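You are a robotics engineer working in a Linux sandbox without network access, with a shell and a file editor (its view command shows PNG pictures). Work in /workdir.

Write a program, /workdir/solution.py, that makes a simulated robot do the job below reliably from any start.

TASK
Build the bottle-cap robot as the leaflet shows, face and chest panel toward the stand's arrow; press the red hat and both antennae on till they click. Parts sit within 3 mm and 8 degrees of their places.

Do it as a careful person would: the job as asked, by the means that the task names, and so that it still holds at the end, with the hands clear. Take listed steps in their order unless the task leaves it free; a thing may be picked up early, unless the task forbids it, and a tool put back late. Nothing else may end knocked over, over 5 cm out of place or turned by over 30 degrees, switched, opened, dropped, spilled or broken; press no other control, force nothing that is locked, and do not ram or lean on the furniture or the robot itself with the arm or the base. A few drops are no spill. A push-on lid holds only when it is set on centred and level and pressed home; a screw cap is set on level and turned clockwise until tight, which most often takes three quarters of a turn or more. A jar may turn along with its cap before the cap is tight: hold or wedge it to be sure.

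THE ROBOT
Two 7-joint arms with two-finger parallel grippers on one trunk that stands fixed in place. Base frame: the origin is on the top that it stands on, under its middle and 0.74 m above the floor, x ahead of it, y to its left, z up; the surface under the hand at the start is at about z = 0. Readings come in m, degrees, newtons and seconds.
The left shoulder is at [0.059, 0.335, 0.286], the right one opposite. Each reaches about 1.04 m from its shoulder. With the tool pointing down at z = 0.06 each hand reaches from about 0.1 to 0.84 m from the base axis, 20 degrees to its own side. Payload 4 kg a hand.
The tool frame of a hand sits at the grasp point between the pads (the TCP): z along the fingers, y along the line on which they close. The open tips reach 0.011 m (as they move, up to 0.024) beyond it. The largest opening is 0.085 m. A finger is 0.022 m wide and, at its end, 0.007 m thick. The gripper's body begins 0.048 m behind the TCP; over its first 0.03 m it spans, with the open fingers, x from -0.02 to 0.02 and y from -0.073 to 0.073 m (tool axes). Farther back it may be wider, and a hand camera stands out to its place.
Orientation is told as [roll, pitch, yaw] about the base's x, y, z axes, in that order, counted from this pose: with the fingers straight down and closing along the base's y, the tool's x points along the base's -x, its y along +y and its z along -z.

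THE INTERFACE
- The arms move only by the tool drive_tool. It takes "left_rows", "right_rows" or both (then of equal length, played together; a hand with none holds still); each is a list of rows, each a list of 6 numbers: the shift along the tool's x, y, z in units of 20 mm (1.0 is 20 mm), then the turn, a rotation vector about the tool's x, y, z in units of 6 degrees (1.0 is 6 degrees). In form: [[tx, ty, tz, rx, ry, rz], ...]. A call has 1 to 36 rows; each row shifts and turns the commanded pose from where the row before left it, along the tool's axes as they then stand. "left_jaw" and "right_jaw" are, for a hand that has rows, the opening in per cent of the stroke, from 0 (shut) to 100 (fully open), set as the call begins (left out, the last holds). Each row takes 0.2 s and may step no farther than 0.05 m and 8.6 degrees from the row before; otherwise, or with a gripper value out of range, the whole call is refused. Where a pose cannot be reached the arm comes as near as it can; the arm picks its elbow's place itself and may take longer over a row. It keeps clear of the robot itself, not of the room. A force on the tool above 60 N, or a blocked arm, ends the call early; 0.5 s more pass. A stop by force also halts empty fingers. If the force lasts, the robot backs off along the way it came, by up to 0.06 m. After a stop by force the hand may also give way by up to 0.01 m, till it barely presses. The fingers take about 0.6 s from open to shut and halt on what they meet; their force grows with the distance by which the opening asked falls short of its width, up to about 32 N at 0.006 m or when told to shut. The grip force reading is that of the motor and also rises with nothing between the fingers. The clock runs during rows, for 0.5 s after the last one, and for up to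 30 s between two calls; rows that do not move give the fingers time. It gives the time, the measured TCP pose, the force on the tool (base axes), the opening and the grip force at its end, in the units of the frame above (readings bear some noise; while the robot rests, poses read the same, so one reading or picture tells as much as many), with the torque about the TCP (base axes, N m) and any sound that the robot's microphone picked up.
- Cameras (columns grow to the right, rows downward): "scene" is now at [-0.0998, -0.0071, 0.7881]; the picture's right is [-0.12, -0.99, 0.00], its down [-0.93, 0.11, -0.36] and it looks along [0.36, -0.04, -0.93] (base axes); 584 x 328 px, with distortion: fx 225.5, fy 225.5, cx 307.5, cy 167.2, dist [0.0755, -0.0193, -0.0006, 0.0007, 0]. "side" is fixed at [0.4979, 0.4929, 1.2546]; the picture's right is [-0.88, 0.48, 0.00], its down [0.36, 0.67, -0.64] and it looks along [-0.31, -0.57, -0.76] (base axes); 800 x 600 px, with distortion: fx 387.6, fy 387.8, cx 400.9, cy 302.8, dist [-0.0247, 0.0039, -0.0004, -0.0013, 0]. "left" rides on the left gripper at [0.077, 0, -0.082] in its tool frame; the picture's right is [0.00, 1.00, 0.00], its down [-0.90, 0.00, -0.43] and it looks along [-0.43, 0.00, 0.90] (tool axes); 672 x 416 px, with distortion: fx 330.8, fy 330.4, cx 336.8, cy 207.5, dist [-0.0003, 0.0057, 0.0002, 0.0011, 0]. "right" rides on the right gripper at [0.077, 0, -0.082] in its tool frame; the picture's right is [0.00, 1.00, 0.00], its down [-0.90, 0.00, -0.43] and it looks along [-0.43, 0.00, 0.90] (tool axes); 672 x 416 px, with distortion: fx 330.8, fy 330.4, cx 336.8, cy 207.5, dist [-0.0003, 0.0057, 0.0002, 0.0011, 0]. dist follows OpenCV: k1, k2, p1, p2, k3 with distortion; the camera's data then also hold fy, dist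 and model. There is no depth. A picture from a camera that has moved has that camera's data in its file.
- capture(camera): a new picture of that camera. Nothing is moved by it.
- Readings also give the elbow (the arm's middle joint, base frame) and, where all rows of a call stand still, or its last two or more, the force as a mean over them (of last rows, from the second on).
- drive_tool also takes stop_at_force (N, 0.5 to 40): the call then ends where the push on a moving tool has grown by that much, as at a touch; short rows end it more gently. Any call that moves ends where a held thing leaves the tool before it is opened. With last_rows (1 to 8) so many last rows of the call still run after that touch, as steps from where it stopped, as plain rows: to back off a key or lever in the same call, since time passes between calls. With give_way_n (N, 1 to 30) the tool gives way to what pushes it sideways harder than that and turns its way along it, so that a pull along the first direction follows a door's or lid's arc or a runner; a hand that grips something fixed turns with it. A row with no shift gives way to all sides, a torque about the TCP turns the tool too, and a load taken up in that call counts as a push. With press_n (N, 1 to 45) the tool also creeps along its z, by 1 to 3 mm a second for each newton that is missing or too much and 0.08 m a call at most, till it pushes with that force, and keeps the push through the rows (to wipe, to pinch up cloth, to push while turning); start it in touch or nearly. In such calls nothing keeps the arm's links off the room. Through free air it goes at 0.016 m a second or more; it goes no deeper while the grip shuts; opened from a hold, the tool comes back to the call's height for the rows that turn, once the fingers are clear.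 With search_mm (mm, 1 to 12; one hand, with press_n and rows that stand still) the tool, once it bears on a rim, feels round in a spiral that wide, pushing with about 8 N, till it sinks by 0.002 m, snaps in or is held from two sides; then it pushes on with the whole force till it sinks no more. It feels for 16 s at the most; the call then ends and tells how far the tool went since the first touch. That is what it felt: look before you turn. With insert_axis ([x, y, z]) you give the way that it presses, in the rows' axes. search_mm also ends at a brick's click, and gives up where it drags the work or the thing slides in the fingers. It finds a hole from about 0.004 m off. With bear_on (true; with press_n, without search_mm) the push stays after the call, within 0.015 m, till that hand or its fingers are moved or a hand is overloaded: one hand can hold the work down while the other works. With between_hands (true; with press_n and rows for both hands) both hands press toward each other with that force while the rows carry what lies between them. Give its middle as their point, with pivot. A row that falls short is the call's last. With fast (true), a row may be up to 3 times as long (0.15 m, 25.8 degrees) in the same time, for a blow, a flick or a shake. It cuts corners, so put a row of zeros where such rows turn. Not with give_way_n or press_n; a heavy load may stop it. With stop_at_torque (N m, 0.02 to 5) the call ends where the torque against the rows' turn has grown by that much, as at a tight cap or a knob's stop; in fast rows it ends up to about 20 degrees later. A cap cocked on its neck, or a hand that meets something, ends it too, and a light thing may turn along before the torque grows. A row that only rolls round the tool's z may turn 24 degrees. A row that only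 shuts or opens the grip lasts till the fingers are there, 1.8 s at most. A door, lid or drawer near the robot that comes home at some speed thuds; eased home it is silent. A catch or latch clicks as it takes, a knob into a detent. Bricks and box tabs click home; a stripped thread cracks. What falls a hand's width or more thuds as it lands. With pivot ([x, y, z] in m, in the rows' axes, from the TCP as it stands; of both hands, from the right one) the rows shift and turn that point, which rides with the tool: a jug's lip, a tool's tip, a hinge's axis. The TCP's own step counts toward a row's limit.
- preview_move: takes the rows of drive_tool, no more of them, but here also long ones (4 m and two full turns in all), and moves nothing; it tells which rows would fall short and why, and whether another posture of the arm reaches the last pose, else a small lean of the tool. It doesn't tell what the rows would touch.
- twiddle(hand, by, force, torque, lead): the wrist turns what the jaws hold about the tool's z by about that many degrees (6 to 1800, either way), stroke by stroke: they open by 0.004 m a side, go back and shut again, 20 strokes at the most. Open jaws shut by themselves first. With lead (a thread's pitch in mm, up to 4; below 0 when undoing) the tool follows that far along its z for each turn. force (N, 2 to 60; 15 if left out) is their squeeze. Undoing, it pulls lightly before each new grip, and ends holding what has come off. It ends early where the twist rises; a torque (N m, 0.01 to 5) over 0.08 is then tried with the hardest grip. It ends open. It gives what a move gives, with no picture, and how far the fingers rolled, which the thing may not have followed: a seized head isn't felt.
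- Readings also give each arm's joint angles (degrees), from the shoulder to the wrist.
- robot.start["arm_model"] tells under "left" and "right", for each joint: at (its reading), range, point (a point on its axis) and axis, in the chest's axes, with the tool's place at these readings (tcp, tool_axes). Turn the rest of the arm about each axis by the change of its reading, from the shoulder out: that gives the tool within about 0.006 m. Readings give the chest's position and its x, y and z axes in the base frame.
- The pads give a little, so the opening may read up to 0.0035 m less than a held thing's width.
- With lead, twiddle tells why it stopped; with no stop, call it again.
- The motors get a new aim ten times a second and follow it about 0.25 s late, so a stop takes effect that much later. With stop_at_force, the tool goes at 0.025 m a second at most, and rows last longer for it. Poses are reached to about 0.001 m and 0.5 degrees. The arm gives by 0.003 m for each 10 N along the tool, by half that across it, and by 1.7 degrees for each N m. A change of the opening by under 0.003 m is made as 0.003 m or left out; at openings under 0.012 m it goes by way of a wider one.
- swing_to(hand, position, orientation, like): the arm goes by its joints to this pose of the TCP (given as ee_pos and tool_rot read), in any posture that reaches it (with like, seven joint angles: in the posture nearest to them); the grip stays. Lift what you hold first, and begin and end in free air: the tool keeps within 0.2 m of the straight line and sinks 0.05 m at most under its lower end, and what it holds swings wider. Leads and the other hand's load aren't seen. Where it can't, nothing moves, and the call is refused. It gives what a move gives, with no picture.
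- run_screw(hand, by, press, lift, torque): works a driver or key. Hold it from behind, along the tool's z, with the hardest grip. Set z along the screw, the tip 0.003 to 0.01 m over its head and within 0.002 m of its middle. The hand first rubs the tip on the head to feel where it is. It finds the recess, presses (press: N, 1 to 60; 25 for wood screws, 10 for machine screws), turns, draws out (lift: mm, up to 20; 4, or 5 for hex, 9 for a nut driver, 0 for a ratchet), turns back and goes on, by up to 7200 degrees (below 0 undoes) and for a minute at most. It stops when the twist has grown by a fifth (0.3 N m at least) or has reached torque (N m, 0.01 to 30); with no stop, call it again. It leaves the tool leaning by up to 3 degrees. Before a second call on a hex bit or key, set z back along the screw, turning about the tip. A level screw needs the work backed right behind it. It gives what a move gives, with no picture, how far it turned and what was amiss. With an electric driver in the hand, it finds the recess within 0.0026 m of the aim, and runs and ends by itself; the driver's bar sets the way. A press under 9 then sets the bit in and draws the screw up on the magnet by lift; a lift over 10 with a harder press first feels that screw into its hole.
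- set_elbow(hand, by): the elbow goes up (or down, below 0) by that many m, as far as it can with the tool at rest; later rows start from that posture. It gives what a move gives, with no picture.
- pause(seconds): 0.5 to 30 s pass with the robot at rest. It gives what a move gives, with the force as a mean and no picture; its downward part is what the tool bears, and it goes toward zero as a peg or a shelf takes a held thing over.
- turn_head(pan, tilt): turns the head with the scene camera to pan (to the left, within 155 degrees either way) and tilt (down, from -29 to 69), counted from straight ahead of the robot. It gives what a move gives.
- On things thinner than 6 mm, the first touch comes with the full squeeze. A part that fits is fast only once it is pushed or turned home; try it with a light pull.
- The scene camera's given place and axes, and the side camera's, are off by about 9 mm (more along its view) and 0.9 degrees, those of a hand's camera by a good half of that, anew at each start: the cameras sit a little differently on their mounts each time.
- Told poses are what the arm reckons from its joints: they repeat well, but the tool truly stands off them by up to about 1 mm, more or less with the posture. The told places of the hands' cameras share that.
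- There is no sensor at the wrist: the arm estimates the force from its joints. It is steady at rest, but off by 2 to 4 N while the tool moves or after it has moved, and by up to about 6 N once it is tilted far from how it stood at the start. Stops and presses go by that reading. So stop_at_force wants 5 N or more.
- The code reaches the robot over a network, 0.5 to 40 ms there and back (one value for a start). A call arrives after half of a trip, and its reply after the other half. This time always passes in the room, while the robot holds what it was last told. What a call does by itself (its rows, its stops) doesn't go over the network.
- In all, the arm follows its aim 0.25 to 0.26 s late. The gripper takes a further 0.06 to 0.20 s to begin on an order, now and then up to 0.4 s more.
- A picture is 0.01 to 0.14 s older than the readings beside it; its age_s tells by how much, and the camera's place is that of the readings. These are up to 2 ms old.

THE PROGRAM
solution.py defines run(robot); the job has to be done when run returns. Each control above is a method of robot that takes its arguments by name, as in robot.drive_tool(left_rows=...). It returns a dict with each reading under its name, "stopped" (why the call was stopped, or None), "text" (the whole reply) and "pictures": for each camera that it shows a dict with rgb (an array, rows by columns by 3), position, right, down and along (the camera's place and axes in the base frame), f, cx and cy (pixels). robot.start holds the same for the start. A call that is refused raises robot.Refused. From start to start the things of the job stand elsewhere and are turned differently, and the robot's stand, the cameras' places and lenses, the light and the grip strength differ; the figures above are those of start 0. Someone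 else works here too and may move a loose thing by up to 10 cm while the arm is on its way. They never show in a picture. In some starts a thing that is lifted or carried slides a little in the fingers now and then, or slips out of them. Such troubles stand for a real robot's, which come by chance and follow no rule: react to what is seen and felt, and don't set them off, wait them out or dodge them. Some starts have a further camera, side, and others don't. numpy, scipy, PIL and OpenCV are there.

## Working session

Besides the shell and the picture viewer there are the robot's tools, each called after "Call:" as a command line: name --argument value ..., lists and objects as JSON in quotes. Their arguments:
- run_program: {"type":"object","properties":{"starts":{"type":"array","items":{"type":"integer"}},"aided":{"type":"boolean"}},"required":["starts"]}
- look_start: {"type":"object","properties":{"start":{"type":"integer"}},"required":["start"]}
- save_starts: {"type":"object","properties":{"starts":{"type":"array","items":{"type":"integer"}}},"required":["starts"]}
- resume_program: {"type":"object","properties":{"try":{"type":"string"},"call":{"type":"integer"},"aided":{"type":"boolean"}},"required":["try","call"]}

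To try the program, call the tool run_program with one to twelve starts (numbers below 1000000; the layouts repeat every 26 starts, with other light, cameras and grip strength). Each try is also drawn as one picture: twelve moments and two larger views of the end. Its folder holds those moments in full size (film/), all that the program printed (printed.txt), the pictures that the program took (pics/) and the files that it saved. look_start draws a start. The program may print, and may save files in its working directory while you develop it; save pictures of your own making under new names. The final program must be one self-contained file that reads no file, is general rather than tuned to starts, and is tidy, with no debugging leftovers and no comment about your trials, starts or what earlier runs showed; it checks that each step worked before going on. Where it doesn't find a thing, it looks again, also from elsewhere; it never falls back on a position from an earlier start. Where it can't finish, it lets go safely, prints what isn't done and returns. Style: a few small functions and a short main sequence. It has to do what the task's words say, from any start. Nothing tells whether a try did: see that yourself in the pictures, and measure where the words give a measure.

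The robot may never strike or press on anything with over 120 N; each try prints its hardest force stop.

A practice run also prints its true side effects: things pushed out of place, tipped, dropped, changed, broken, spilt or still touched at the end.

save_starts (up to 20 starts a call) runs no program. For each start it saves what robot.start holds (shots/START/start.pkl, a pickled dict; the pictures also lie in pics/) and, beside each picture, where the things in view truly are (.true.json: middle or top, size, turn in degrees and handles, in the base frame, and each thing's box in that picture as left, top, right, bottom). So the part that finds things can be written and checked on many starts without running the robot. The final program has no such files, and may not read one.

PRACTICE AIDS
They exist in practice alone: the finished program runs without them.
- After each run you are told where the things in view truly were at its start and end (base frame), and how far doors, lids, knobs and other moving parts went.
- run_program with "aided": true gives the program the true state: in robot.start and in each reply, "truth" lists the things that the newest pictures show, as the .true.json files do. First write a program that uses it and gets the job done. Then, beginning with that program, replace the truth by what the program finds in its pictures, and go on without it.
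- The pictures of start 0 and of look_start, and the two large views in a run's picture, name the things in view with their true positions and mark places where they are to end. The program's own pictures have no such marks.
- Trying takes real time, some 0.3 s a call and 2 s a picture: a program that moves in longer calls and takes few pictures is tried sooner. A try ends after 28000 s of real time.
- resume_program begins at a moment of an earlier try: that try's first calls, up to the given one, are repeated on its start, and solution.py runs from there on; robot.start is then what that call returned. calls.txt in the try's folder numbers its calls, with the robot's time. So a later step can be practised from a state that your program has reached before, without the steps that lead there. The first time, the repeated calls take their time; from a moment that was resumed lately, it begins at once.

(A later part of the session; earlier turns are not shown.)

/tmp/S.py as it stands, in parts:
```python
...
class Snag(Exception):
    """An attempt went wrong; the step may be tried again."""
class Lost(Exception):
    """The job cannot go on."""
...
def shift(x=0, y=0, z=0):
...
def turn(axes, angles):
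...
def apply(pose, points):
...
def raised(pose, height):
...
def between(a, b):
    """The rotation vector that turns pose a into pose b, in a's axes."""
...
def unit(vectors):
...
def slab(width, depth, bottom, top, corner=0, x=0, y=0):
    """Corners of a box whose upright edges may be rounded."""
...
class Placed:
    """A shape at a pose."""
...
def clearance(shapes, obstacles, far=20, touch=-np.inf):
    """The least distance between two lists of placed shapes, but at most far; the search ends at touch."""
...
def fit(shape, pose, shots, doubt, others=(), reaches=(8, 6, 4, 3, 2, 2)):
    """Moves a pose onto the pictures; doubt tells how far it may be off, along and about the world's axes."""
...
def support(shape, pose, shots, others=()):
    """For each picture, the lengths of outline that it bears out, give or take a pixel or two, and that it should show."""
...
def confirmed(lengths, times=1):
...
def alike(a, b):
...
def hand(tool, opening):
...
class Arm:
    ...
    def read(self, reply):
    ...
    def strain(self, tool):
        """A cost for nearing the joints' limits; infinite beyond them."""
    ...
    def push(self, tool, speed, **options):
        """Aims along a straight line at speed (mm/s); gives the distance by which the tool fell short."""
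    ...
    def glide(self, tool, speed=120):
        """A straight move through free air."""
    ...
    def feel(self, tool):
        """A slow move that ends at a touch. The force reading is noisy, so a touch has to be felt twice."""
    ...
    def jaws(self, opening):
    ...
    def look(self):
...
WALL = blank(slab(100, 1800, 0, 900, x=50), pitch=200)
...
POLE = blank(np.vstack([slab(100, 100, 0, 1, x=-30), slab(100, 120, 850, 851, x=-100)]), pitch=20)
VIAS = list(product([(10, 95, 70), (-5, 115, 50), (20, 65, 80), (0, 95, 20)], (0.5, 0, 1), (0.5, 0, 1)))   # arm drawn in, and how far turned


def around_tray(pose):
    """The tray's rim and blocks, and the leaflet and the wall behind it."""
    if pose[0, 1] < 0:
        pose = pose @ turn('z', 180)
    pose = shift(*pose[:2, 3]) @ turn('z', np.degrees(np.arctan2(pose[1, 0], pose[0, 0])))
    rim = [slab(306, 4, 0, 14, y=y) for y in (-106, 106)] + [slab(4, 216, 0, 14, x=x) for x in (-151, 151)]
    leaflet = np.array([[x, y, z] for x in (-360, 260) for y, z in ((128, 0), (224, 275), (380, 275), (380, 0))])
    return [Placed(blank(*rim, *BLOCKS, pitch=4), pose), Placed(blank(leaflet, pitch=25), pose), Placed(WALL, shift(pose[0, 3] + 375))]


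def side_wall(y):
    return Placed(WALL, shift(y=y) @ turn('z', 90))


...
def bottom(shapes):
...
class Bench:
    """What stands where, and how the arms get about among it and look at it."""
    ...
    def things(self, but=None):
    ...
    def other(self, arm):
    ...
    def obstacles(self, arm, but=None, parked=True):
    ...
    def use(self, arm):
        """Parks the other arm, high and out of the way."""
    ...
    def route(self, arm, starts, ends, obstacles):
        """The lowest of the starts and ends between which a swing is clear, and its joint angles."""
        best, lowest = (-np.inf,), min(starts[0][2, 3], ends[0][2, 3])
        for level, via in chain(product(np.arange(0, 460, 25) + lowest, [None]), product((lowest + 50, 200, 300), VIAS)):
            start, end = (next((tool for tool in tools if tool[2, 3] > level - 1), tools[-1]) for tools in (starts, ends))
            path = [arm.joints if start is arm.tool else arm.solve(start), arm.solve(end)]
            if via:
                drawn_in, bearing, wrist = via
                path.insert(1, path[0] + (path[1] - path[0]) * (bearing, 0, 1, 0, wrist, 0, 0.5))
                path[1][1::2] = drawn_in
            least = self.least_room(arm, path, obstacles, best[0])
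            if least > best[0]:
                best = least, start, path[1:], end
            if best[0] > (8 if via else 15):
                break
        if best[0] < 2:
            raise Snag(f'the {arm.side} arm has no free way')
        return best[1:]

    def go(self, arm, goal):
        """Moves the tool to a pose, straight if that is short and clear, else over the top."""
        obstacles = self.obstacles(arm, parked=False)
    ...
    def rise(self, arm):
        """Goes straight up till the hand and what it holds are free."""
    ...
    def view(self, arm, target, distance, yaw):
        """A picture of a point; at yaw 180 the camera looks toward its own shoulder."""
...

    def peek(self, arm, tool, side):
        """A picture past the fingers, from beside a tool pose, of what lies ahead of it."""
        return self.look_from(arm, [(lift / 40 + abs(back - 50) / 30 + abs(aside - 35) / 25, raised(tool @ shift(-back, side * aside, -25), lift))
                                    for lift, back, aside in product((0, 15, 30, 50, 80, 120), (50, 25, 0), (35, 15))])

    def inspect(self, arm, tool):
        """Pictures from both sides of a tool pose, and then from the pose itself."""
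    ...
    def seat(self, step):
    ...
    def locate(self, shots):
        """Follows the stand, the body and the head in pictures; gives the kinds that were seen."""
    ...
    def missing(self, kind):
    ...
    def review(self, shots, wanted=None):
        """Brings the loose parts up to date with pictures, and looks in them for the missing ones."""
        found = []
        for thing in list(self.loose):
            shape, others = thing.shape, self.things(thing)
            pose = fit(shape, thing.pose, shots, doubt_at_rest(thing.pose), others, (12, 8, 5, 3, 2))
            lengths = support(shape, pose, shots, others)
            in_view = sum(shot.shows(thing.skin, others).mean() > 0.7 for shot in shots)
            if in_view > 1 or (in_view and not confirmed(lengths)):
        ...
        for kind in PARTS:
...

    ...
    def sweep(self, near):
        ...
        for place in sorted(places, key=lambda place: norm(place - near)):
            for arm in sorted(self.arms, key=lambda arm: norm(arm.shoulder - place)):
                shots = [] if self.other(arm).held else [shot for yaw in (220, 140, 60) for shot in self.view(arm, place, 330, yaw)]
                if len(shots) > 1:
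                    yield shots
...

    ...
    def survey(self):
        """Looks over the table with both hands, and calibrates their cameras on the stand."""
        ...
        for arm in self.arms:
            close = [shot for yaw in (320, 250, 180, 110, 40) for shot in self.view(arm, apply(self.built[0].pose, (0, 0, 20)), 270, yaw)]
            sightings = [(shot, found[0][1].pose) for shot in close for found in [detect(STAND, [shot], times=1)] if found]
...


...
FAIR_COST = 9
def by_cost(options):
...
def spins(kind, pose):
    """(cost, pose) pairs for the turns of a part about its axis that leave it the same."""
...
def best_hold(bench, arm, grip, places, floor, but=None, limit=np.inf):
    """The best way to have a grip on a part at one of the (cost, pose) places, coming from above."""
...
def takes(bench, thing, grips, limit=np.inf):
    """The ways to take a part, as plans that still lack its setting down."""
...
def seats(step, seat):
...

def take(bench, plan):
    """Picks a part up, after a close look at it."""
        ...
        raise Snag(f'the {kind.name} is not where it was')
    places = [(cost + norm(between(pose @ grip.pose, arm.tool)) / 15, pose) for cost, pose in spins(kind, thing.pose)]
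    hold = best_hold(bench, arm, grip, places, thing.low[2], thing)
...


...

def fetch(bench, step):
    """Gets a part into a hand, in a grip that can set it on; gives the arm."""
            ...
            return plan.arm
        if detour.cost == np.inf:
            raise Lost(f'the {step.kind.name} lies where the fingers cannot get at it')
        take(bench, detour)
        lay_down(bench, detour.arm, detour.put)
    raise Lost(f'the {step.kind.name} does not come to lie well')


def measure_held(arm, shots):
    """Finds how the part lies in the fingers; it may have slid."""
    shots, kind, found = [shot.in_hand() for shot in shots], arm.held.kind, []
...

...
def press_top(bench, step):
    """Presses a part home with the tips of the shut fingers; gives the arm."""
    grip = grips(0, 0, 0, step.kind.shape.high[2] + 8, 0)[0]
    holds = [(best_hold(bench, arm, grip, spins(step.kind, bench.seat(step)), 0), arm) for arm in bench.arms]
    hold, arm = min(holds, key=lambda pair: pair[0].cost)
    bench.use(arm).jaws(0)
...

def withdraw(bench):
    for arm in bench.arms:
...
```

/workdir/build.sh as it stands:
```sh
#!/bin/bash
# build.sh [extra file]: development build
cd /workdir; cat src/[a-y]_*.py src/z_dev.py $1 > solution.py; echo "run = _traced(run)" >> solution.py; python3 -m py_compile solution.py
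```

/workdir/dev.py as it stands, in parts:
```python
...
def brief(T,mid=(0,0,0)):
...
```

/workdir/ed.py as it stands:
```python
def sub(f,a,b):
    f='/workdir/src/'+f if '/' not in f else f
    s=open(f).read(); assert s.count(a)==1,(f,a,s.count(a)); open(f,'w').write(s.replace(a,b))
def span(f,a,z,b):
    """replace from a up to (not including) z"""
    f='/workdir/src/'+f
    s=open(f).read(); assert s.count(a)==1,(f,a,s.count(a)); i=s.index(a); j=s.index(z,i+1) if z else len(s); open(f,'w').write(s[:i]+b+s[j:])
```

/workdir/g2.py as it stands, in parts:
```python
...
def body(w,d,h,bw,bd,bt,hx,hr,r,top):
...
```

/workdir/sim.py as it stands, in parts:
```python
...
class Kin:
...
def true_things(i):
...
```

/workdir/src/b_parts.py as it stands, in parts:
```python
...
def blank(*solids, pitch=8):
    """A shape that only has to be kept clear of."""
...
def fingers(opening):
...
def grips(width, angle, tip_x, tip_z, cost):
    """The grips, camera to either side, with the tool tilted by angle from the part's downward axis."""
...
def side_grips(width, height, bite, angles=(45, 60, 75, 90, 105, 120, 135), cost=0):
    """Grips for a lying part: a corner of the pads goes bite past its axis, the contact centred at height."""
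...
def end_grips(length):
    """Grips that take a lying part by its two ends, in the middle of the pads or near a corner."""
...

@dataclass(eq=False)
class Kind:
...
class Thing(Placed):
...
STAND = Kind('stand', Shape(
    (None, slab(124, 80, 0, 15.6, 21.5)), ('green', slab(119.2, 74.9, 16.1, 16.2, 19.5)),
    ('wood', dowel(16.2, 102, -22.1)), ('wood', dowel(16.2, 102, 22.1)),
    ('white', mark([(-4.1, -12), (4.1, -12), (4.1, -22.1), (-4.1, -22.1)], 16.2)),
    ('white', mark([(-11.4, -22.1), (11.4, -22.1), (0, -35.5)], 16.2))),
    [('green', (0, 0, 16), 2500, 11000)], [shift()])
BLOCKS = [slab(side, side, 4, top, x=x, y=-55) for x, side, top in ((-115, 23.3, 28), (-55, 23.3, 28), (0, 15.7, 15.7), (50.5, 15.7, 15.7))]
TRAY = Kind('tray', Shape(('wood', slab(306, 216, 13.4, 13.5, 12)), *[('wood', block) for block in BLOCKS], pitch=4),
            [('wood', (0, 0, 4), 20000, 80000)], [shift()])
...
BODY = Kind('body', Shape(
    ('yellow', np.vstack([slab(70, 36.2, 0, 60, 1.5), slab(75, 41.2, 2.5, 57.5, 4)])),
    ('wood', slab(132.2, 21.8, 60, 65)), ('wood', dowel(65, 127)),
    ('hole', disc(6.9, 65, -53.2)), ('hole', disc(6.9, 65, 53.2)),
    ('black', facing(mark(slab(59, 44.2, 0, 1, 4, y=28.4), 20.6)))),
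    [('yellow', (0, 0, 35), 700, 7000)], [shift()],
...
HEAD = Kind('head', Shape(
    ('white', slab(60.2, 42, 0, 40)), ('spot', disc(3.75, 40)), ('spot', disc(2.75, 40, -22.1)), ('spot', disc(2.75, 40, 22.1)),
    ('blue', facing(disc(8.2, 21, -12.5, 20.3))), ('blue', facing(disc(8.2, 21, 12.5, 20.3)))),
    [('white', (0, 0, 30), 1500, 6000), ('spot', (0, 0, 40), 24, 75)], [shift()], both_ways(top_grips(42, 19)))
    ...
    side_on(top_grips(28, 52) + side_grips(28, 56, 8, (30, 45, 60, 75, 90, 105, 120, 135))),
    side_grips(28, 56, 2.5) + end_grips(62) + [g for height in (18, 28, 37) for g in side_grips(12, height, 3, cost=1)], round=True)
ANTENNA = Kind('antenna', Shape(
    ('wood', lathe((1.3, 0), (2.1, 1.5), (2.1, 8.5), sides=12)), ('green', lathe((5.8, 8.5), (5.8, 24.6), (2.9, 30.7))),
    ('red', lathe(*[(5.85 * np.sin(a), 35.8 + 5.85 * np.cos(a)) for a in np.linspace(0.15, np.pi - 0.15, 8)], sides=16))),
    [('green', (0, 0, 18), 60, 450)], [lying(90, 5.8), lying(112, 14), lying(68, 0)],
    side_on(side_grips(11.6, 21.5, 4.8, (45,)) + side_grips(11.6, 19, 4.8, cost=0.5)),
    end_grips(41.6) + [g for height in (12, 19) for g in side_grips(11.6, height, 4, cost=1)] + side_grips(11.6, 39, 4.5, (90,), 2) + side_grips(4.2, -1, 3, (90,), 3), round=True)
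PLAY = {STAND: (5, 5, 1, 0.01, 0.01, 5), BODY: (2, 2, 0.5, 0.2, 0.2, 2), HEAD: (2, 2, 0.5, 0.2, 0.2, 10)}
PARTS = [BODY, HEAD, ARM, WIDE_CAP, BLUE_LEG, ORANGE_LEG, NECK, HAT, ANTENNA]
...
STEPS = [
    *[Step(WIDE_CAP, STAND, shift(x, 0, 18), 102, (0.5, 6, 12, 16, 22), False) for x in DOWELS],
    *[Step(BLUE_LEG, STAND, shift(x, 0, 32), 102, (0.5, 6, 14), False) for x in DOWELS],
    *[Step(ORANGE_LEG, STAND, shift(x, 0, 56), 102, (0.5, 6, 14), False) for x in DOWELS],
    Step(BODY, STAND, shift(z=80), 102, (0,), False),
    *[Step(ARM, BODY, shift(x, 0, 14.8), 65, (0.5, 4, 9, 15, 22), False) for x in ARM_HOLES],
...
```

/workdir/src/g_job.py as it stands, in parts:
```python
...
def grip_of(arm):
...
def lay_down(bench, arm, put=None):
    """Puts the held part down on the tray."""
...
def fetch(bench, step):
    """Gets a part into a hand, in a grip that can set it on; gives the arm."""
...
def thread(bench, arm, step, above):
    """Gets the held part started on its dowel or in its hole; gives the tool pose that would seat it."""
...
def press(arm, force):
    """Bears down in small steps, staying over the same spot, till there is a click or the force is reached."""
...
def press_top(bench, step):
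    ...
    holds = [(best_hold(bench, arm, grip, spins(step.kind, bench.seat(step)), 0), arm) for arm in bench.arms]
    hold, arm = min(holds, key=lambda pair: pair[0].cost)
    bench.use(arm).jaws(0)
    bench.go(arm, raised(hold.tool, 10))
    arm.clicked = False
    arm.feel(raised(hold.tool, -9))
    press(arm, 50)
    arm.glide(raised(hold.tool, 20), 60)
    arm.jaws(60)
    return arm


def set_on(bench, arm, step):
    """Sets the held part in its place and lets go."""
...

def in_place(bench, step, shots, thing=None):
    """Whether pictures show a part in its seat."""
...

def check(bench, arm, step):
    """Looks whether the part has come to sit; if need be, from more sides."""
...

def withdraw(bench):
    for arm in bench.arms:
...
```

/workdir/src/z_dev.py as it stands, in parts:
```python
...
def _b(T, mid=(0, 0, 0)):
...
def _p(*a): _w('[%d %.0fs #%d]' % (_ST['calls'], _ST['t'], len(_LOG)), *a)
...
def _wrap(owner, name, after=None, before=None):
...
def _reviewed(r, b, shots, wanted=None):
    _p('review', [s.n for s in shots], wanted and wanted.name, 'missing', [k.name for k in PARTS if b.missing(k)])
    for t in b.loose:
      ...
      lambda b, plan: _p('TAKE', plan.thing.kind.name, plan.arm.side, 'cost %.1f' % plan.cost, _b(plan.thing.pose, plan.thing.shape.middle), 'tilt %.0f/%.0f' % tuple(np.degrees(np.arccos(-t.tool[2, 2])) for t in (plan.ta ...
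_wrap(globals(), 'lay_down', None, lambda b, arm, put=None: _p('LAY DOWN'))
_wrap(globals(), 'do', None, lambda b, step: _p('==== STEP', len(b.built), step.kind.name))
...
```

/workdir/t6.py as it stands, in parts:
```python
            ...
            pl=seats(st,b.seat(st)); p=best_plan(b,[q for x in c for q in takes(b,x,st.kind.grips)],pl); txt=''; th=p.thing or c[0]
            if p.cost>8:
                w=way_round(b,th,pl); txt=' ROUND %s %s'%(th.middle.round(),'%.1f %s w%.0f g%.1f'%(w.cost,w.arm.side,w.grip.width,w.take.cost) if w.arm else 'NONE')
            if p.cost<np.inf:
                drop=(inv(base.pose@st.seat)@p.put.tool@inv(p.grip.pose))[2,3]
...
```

```bash
cd /workdir && python3 - <<'E'
from ed import *
span('g_job.py','def set_on(','def in_place(','''def set_on(bench, step):
    """Fetches a part, sets it in its place and lets go; gives the arm."""
    arm = next((arm for arm in bench.arms if arm.held), None) or fetch(bench, step)
    hold = best_hold(bench, arm, grip_of(arm), seats(step, bench.seat(step)), 0)
    if hold.cost == np.inf:
        lay_down(bench, arm)
        raise Snag(f'the {step.kind.name} cannot be set on as it is held')
    drop = (inv(bench.seat(step)) @ hold.tool @ arm.held.pose)[2, 3]
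    height = step.entry - step.seat[2, 3] + 14
    arm.clicked = False
    home = thread(bench, arm, step, raised(hold.tool, height - drop))
    if step.clicks:
        press(arm, 20)
    else:
        arm.feel(raised(home, drop))
    arm.jaws(hold.opening)
    arm.push(raised(home, height), 60)
    return arm


''')
span('g_job.py','def check(bench, arm, step):','def withdraw(','''def sits(bench, arm, step):
    """Looks whether the part has come to sit; if need be, from more sides."""
    shots = [arm.look()] + bench.peek(arm, arm.tool, 1)
    for yaw in (180, 90, 270, None):
        bench.locate(shots)
        if in_place(bench, step, shots):
            return True
        shots += bench.view(arm, bench.seat(step)[:3, 3], 200, yaw) if yaw else []
    bench.last_seen[step.kind] = bench.built[0].middle
    return False


def persist(action, bench, *details):
    """Tries something again where it goes wrong, the hands drawn back in between."""
    for _ in range(8):
        try:
            return action(bench, *details)
        except Snag as snag:
            reason = snag
            for arm in bench.arms:
                bench.rise(arm)
    raise Lost(reason)


def do(bench, step):
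    """One step of the leaflet."""
    for _ in range(4):
        arm = persist(set_on, bench, step)
        if persist(sits, bench, arm, step):
            if not step.clicks or arm.clicked or persist(sits, bench, persist(press_top, bench, step), step):
                bench.built.append(Thing(step.kind, bench.seat(step)))
                return
    raise Lost(f'the {step.kind.name} does not stay in its place')


''')
sub('g_job.py','''    hold, arm = min(holds, key=lambda pair: pair[0].cost)
    bench.use(arm).jaws(0)
    bench.go(arm, raised(hold.tool, 10))
    arm.clicked = False
''','''    hold, arm = min(holds, key=lambda pair: pair[0].cost)
    bench.go(bench.use(arm), raised(hold.tool, 30))
    arm.jaws(0)
    arm.clicked = False
''')
sub('g_job.py','''    arm.jaws(60)
    return arm
''','''    arm.jaws(60)
    if not arm.clicked:
        raise Snag(f'the {step.kind.name} does not click')
    return arm
''')
E
cat t8.py; python3 t8.py
```

```text
from sim import *
cases=[(2,242),(3,259),(5,189),(7,265),(8,303),(11,188),(14,162),(15,214),(15,160),(16,224),(17,199),(18,162),(18,245),(22,246),(24,198),(13,223)]
ims=[]
for i,x0 in cases:
    R=Kin(i); b=Bench(R)
    T=true_things(i); b.built=[x for x in T if x.kind is STAND]; body=[x for x in T if x.kind is BODY][0]
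    th=[x for x in T if abs(x.middle[0]-x0)<1 and x.kind in (ARM,HAT,ANTENNA)][0]
    b.loose=[x for x in T if x.kind in {ARM:(HEAD,HAT,ANTENNA),HAT:(ANTENNA,),ANTENNA:()}[th.kind]]
    b.scenery=around_tray(body.pose@shift(62,-48))
    im=np.full((400,400,3),255,np.uint8)
    for t,c in [(b.scenery[0],(0,120,200)),(b.trunk[0],(90,90,90))]+[(t,(0,160,0)) for t in b.loose]+[(th,(0,0,255))]:
        for p in t.skin: cv2.circle(im,(int(200-(p[1]-th.middle[1])*2.5),int(200-(p[0]-th.middle[0])*2.5)),1,c,-1)
    res=[(best_hold(b,a,g,spins(th.kind,th.pose),th.low[2],th).cost,a.side) for a in b.arms for g in th.kind.grips]
    cv2.putText(im,'%d %s %.1f %s'%(i,th.kind.name,*min(res)),(5,20),0,.7,(0,0,0),2); cv2.rectangle(im,(0,0),(399,399),(0,0,0),1); ims.append(im)
sheet(ims,'v/a.png',4)
```

```bash
cd /workdir && python3 - <<'E'
import cv2,numpy as np
im=cv2.imread('v/a.png'); t=lambda k: im[k//4*400:k//4*400+400,k%4*400:k%4*400+400]
cv2.imwrite('v/b.png',np.hstack([t(2),t(7),t(9)]))
E
```

```text
(no output)
```

View /workdir/v/b.png

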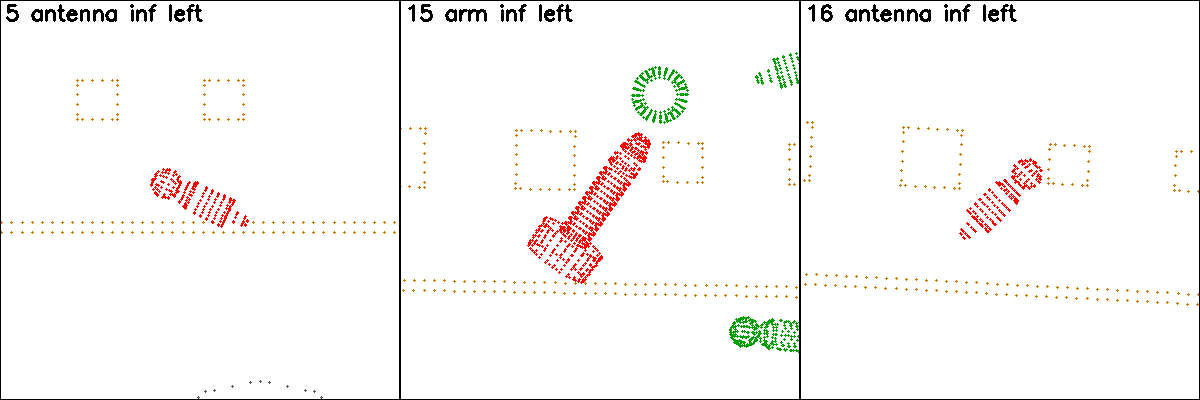

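```bash
cd /workdir && python3 - <<'E'
from ed import *
span('e_bench.py','def around_tray(pose):','def side_wall(','''def around_tray(pose):
    """The tray's rim and blocks, and the leaflet and the wall behind it."""
    if pose[0, 1] < 0:
        pose = pose @ turn('z', 180)
    pose = shift(*pose[:3, 3]) @ turn('z', np.degrees(np.arctan2(pose[1, 0], pose[0, 0])))
    return [Placed(RIM_AND_BLOCKS, pose), Placed(LEAFLET, pose), Placed(WALL, shift(pose[0, 3] + 375))]


''')
sub('e_bench.py','''VIAS = list''','''RIM_AND_BLOCKS = blank(*[slab(306, 4, 0, 14, y=y) for y in (-106, 106)], *[slab(4, 216, 0, 14, x=x) for x in (-151, 151)], *BLOCKS, pitch=4)
LEAFLET = blank(np.array([[x, y, z] for x in (-360, 260) for y, z in ((128, 0), (224, 275), (380, 275), (380, 0))]), pitch=25)
VIAS = list''')
sub('e_bench.py','''        """Brings the loose parts up to date with pictures, and looks in them for the missing ones."""
        found = []
''','''        """Brings the tray and the loose parts up to date with pictures, and looks in them for missing parts."""
        found, others = [], self.loose + self.built
        tray = fit(TRAY.shape, self.scenery[0].pose, shots, np.array([2, 2, 0.5, 0.01, 0.01, 0.5]), others)
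        if confirmed(support(TRAY.shape, tray, shots, others), 2):
            self.scenery = around_tray(tray)
''')
sub('e_bench.py','''    def peek(self, arm, tool, side):''','''    def circle(self, arm, target, distance, yaws=(300, 180, 60)):
        return [shot for yaw in yaws for shot in self.view(arm, target, distance, yaw)]

    def nearest(self, point):
        """The arms, the one nearer to a point first."""
        return sorted(self.arms, key=lambda arm: norm(arm.shoulder - point))

    def peek(self, arm, tool, side):''')
sub('e_bench.py','''            for arm in sorted(self.arms, key=lambda arm: norm(arm.shoulder - place)):
                shots = [] if self.other(arm).held else [shot for yaw in (220, 140, 60) for shot in self.view(arm, place, 330, yaw)]
''','''            for arm in self.nearest(place):
                shots = [] if self.other(arm).held else self.circle(arm, place, 330, (220, 140, 60))
''')
sub('e_bench.py','''[shot for yaw in (320, 250, 180, 110, 40) for shot in self.view(arm, apply(self.built[0].pose, (0, 0, 20)), 270, yaw)]''','''self.circle(arm, apply(self.built[0].pose, (0, 0, 20)), 270, (320, 250, 180, 110, 40))''')
sub('b_parts.py','''    side_grips(28, 56, 2.5) + end_grips(62)''','''    side_grips(28, 56, 3) + side_grips(28, 65, 3, (90,)) + side_grips(28, 47, 3, (90,)) + end_grips(62)''')
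sub('b_parts.py','side_grips(11.6, 39, 4.5, (90,), 2) + side_grips(4.2, -1, 3, (90,), 3)','[g for height in (36, 42) for g in side_grips(11.6, height, 4.5, (90,), 2)]')
sub('b_parts.py','''@dataclass(eq=False)''','''POKES = grips(0, 0, 0, 0, 0)   # the shut fingertips, straight down on a point


@dataclass(eq=False)''')
open('src/f_plan.py','a').write('''def way_out(bench, thing):
    """How to drag a part to where it can be taken: (cost, arm, first tool pose, stroke, the part afterwards)."""
    kind, others, best = thing.kind, bench.things(), (np.inf,)
    top, axis = thing.skin[thing.skin[:, 2] > thing.high[2] - 1].mean(0), unit(thing.pose[:3, 2] * (1, 1, 0))
    top[2], snug = thing.high[2], min(clearance([thing], others), 0)
    for length, bearing in product((10, 18), range(0, 360, 20)):
        way = apply(turn('z', bearing), (length, 0, 0))
        path = [Thing(kind, shift(*way * part) @ thing.pose) for part in (0.3, 0.6, 1)]
        rolled = (way - axis * (way @ axis)) * (kind.round and abs(thing.pose[2, 2]) < 0.9)
        if clearance(path, others) < snug - 0.5:
            continue
        after = min([plan.cost for plan in takes(bench, path[-1], [*kind.grips, *kind.rescues], 9)], default=20 - clearance(path[-1:], others, 10))
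        for arm, grip in product(bench.arms, POKES):
            first = shift(*top - rolled / 2) @ turn('z', bearing)
            holds = [best_hold(bench, arm, grip, [(0, shift(*(way + rolled) * part) @ first)], 0) for part in (0, 0.5, 1)]
            best = by_cost([best, (after + max(hold.cost for hold in holds) / 2 + norm(rolled) / 6, arm, holds[0].tool, way + rolled, path[-1])])[0]
    return best


''')
s=open('src/f_plan.py').read(); s=s.replace('    return best\n\n\ndef way_out','    return best\n\n\ndef way_out'); open('src/f_plan.py','w').write(s)
span('g_job.py','def take(bench, plan):','    places = [(cost + norm','''def look_closely(bench, arm, thing, shots):
    """The part as fresh pictures show it; the last of them must not tell against it."""
    bench.review(shots, thing.kind)
    for found in bench.loose:
        if found.kind is thing.kind and alike(found, thing):
            borne, due = support(found.shape, found.pose, shots[-1:], bench.things(found))[0]
            if borne > 0.3 * due - 4:
                return found
            bench.loose.remove(found)
    raise Snag(f'the {thing.kind.name} is not where it was')


def take(bench, plan):
    """Picks a part up, after a close look at it."""
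    arm, kind, grip = bench.use(plan.arm), plan.thing.kind, plan.grip
    arm.jaws(plan.take.opening)
    height = plan.thing.high[2] + 12 - bottom(hand(plan.take.tool, grip.width))
    faces = [] if kind.round else bench.circle(arm, plan.thing.middle, 260)
    thing = look_closely(bench, arm, plan.thing, faces + bench.inspect(arm, raised(plan.take.tool, height)))
''')
sub('g_job.py','''def fetch(bench, step):''','''def drag(bench, thing):
    """Drags a part out of a tight spot, under the tips of the shut fingers."""
    arm = bench.nearest(thing.middle)[0]
    thing = look_closely(bench, arm, thing, bench.circle(arm, thing.middle, 190))
    bench.loose.remove(thing)
    cost, *way = way_out(bench, thing)
    bench.loose.append(thing)
    if cost == np.inf:
        raise Lost(f'the {thing.kind.name} lies where the fingers cannot get at it')
    arm, tool, stroke, bench.loose[-1] = way
    bench.go(bench.use(arm), raised(tool, 30))
    arm.jaws(0)
    arm.feel(raised(tool, -6))
    arm.push(shift(*stroke) @ raised(arm.tool, -2), 10)
    bench.rise(arm)


def fetch(bench, step):''')
span('g_job.py','''        if detour.cost == np.inf:''','def measure_held(','''        if detour.cost == np.inf:
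            drag(bench, things[0])
        else:
            take(bench, detour)
            lay_down(bench, detour.arm, detour.put)
    raise Lost(f'the {step.kind.name} does not come to lie well')


''')
sub('g_job.py','''    for _ in range(4):
        things, places''','''    for _ in range(6):
        things, places''')
sub('g_job.py','''    grip = grips(0, 0, 0, step.kind.shape.high[2] + 8, 0)[0]
    holds = [(best_hold(bench, arm, grip, spins(step.kind, bench.seat(step)), 0), arm) for arm in bench.arms]
''','''    places = spins(step.kind, raised(bench.seat(step), step.kind.shape.high[2] + 8))
    holds = [(best_hold(bench, arm, POKES[0], places, 0), arm) for arm in bench.arms]
''')
span('g_job.py','def withdraw(bench):',None,'''def square_head(bench):
    """Turns the head, which is free on its dowel, till it faces the way of the arrow."""
    place = bench.seat(next(step for step in STEPS if step.kind is HEAD))
    head = next(thing for thing in bench.built if thing.kind is HEAD)
    error = between(head.pose, bench.built[0].pose)[2]
    if abs(error) > 4:
        options = [(best_hold(bench, arm, grip, [(grip.cost, head.pose)], 0, head), arm) for arm, grip in product(bench.arms, HEAD.grips)]
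        hold, arm = min(options, key=lambda pair: pair[0].cost)
        bench.use(arm).jaws(hold.opening)
        bench.go(arm, raised(hold.tool, 70))
        if arm.feel(hold.tool) < 3:
            arm.jaws(0)
            arm.glide(head.pose @ turn('z', error) @ head.back @ arm.aim, 10)
            arm.jaws(hold.opening)
        bench.rise(arm)
        bench.locate(bench.circle(arm, head.middle, 220))
        raise Snag('the head does not face the way of the arrow')


def withdraw(bench):
    """Puts down what is still held and parks the arms."""
    for arm in bench.arms:
        bench.rise(arm)
        if arm.held:
            lay_down(bench, arm)
    for arm in bench.arms:
        bench.use(arm)


def run(robot):
    bench = Bench(robot)
    try:
        bench.survey()
        for step in STEPS:
            do(bench, step)
        persist(square_head, bench)
    except (Snag, Lost) as reason:
        left_out = [step.kind.name for step in STEPS[max(0, len(bench.built) - 1):]]
        print(f'Not finished: {reason}. Parts not set on: {", ".join(left_out) or "none"}.')
    try:
        persist(withdraw, bench)
    except Lost as reason:
        print(f'The hands are not clear: {reason}.')
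''')
sub('g_job.py','''    place = bench.seat(next(step for step in STEPS if step.kind is HEAD))
''','')
sub('z_dev.py',"_wrap(globals(), 'lay_down'","_wrap(globals(), 'way_out', lambda r, b, t: _p('DRAG', t.kind.name, _b(t.pose, t.shape.middle), r[0], r[3:4]))\n_wrap(globals(), 'lay_down'")
sub('z_dev.py',"'missing', [k.name for k in PARTS if b.missing(k)])","'missing', [k.name for k in PARTS if b.missing(k)], 'tray', _b(b.scenery[0].pose)[:32])")
sub('/workdir/t6.py',"""if w.arm else 'NONE')""","""if w.arm else 'NONE')
                if not w.arm: b.loose.remove(th); d=way_out(b,th); b.loose.append(th); txt+=' DRAG %.1f %s'%(d[0],d[3:4])""")
sub('/workdir/t6.py',"p.cost>8","p.cost>FAIR_COST")
E
sed -i 's/    return best$/&/' src/f_plan.py; python3 -m pyflakes /tmp/S.py 2>&1 | head; (python3 t6.py 5 15 & python3 t6.py 16 7; wait) | sed 's/wid.*bod/bod/'
```

```text
python3.13: No module named pyflakes
16 7s bod:r1.8(0,0,d0) arm:r2.2(0,0,d4) arm:l4.8(4,75,d0) nec:l2.4(0,0,d4) hea:r1.6(0,0,d-0) hat:r3.2(15,15,d3) ant:l6.0(0,90,d4) antenna ROUND [ 224. -244.   10.] NONE DRAG 22.6 (array([12.55, -0.38,  0.  ]),)
7 13s bod:r1.7(15,15,d0) arm:l2.4(0,0,d4) arm ROUND [ 265. -415.   14.] 8.0 right w12 g3.1 nec:l2.2(0,0,d4) hea:r1.7(0,0,d-0) hat:l2.7(0,0,d3) antenna ROUND [ 204. -349.   10.] 10.5 left w12 g3.2 antenna ROUND [ 274. -329.   10.] 8.4 left w12 g0.1
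5 22s bod:r1.7(15,15,d0) arm:r2.3(0,0,d4) arm:r4.9(36,45,d0) nec:l2.7(15,15,d4) hea:r1.7(0,0,d-0) hat:l4.4(0,0,d3) ant:l9.6(15,75,d4N) ROUND [ 253. -380.   10.] 11.7 left w12 g0.3 antenna ROUND [ 189. -306.   10.] NONE DRAG inf ()
15 14s bod:r1.7(15,15,d0) arm:r2.2(0,0,d4) arm ROUND [ 214. -230.   14.] 8.7 right w28 g2.6 nec:l2.6(0,0,d4) hea:r1.7(0,0,d-0) hat:l2.6(0,0,d3) ant:r8.0(45,45,d4) antenna ROUND [ 160. -302.   11.] NONE DRAG inf ()
```

```bash
cd /workdir && cat > t17.py <<'E'
from sim import *
for i,x0 in ((5,189),(15,160),(16,224)):
    R=Kin(i); b=Bench(R)
    T=true_things(i); b.built=[x for x in T if x.kind is STAND]; body=[x for x in T if x.kind is BODY][0]
    th=[x for x in T if abs(x.middle[0]-x0)<1 and x.kind is ANTENNA][0]; b.loose=[]
    b.scenery=around_tray(body.pose@shift(62,-48)); b.ceiling=14; b.wall=side_wall(600)
    print(i,brief(th.pose,th.shape.middle),'tray',brief(b.scenery[0].pose),'in tray',apply(b.scenery[0].back,th.middle),'snug %.1f'%clearance([th],b.things()))
    for a in b.arms:
        print('  ',a.side,[(round(a.strain(t),1),round(clearance(hand(t,4),b.obstacles(a)))) for y in range(0,360,60) for t in [shift(*th.middle+(0,0,6))@turn('z',y)@POKES[0].pose]])
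    print('  ',[(br,round(clearance([Thing(th.kind,shift(*apply(turn('z',br),(k,0,0)))@th.pose) for k in (5,11,18)],b.things()),1)) for br in range(0,360,30)])
E
python3 t17.py | sed 's/np.float64//g'
```

```text
5 [ 189. -306.   10.] yaw 64.0 tilt 90.0 tray [ 284.  -265.     3.7] yaw -90.0 tilt 0.0 in tray [ 41.   -95.05   6.3 ] snug -1.7
   right [(inf, -2), (inf, -2), (inf, -2), (inf, -27), (inf, -4), (inf, -2)]
   left [((0.0), -2), ((0.0), -2), ((0.3), -2), ((0.0), -27), ((0.0), -4), ((0.0), -2)]
   [(0, (3.3)), (30, (2.7)), (60, (0.8)), (90, (-1.7)), (120, (-2.0)), (150, (-1.9)), (180, (-2.0)), (210, (-1.9)), (240, (-2.0)), (270, (-1.7)), (300, (0.8)), (330, (2.7))]
15 [ 160. -302.   11.] yaw 85.0 tilt 110.0 tray [ 284.  -264.2    3.7] yaw -91.0 tilt 0.0 in tray [  40.  -123.3    7.3] snug 8.5
   right [(inf, -11), (inf, 0), (inf, -6), (inf, -50), (inf, -31), (inf, -6)]
   left [((0.0), -11), ((0.0), 0), ((0.2), -6), ((0.0), -50), ((0.0), -31), ((0.0), -6)]
   [(0, (-3.4)), (30, (-2.9)), (60, (-0.3)), (90, (8.6)), (120, (11.0)), (150, (12.8)), (180, (13.5)), (210, (12.7)), (240, (10.9)), (270, (8.1)), (300, (-0.8)), (330, (-3.1))]
16 [ 224. -244.   10.] yaw -46.0 tilt 90.0 tray [ 292.9 -274.4    3.7] yaw -93.0 tilt 0.0 in tray [-26.76 -70.37   6.3 ] snug 3.0
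   right [(inf, 1), (inf, 4), (inf, -1), (inf, 1), (inf, 4), (inf, -1)]
   left [((0.0), 1), ((0.0), 4), ((0.7), -1), ((0.0), 1), ((0.0), 4), ((0.0), -1)]
   [(0, (0.5)), (30, (-4.6)), (60, (-4.4)), (90, (-3.0)), (120, (5.5)), (150, (1.6)), (180, (-0.3)), (210, (0.3)), (240, (-3.8)), (270, (-5.7)), (300, (-5.7)), (330, (-1.9))]
```

```bash
cd /workdir && sed -i 's/body.pose@shift(62,-48)/body.pose@shift(62,-48,-body.pose[2,3])/' t6.py t17.py t8.py; (python3 t6.py 5 15 & python3 t6.py 16 7; wait) | sed 's/wid.*bod/bod/'; ./build.sh
```

```text
16 7s bod:r1.8(0,0,d0) arm:r2.2(0,0,d4) arm:l4.8(4,75,d0) nec:l2.4(0,0,d4) hea:r1.6(0,0,d-0) hat:r3.2(15,15,d3) ant:l6.0(0,90,d4) antenna ROUND [ 224. -244.   10.] NONE DRAG 13.1 (array([-12.55,   0.38,   0.  ]),)
7 12s bod:r1.7(15,15,d0) arm:l2.4(0,0,d4) arm ROUND [ 265. -415.   14.] 8.0 right w28 g1.7 nec:l2.2(0,0,d4) hea:r1.7(0,0,d-0) hat:l2.7(0,0,d3) antenna ROUND [ 204. -349.   10.] 9.8 left w12 g2.5 antenna ROUND [ 274. -329.   10.] 8.5 left w12 g0.1
5 21s bod:r1.7(15,15,d0) arm:r2.3(0,0,d4) arm:r4.9(36,45,d0) nec:l2.7(15,15,d4) hea:r1.7(0,0,d-0) hat:l4.3(0,0,d3) ant:l9.6(15,75,d4N) ROUND [ 253. -380.   10.] 11.8 left w12 g0.3 antenna ROUND [ 189. -306.   10.] NONE DRAG 7.7 (array([20.37,  8.36,  0.  ]),)
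15 8s bod:r1.7(15,15,d0) arm:r2.2(0,0,d4) arm ROUND [ 214. -230.   14.] 8.5 left w28 g1.7 nec:l2.6(0,0,d4) hea:r1.7(0,0,d-0) hat:l2.6(0,0,d3) ant:r7.9(45,45,d4) antenna ROUND [ 160. -302.   11.] 10.7 right w12 g4.7
```

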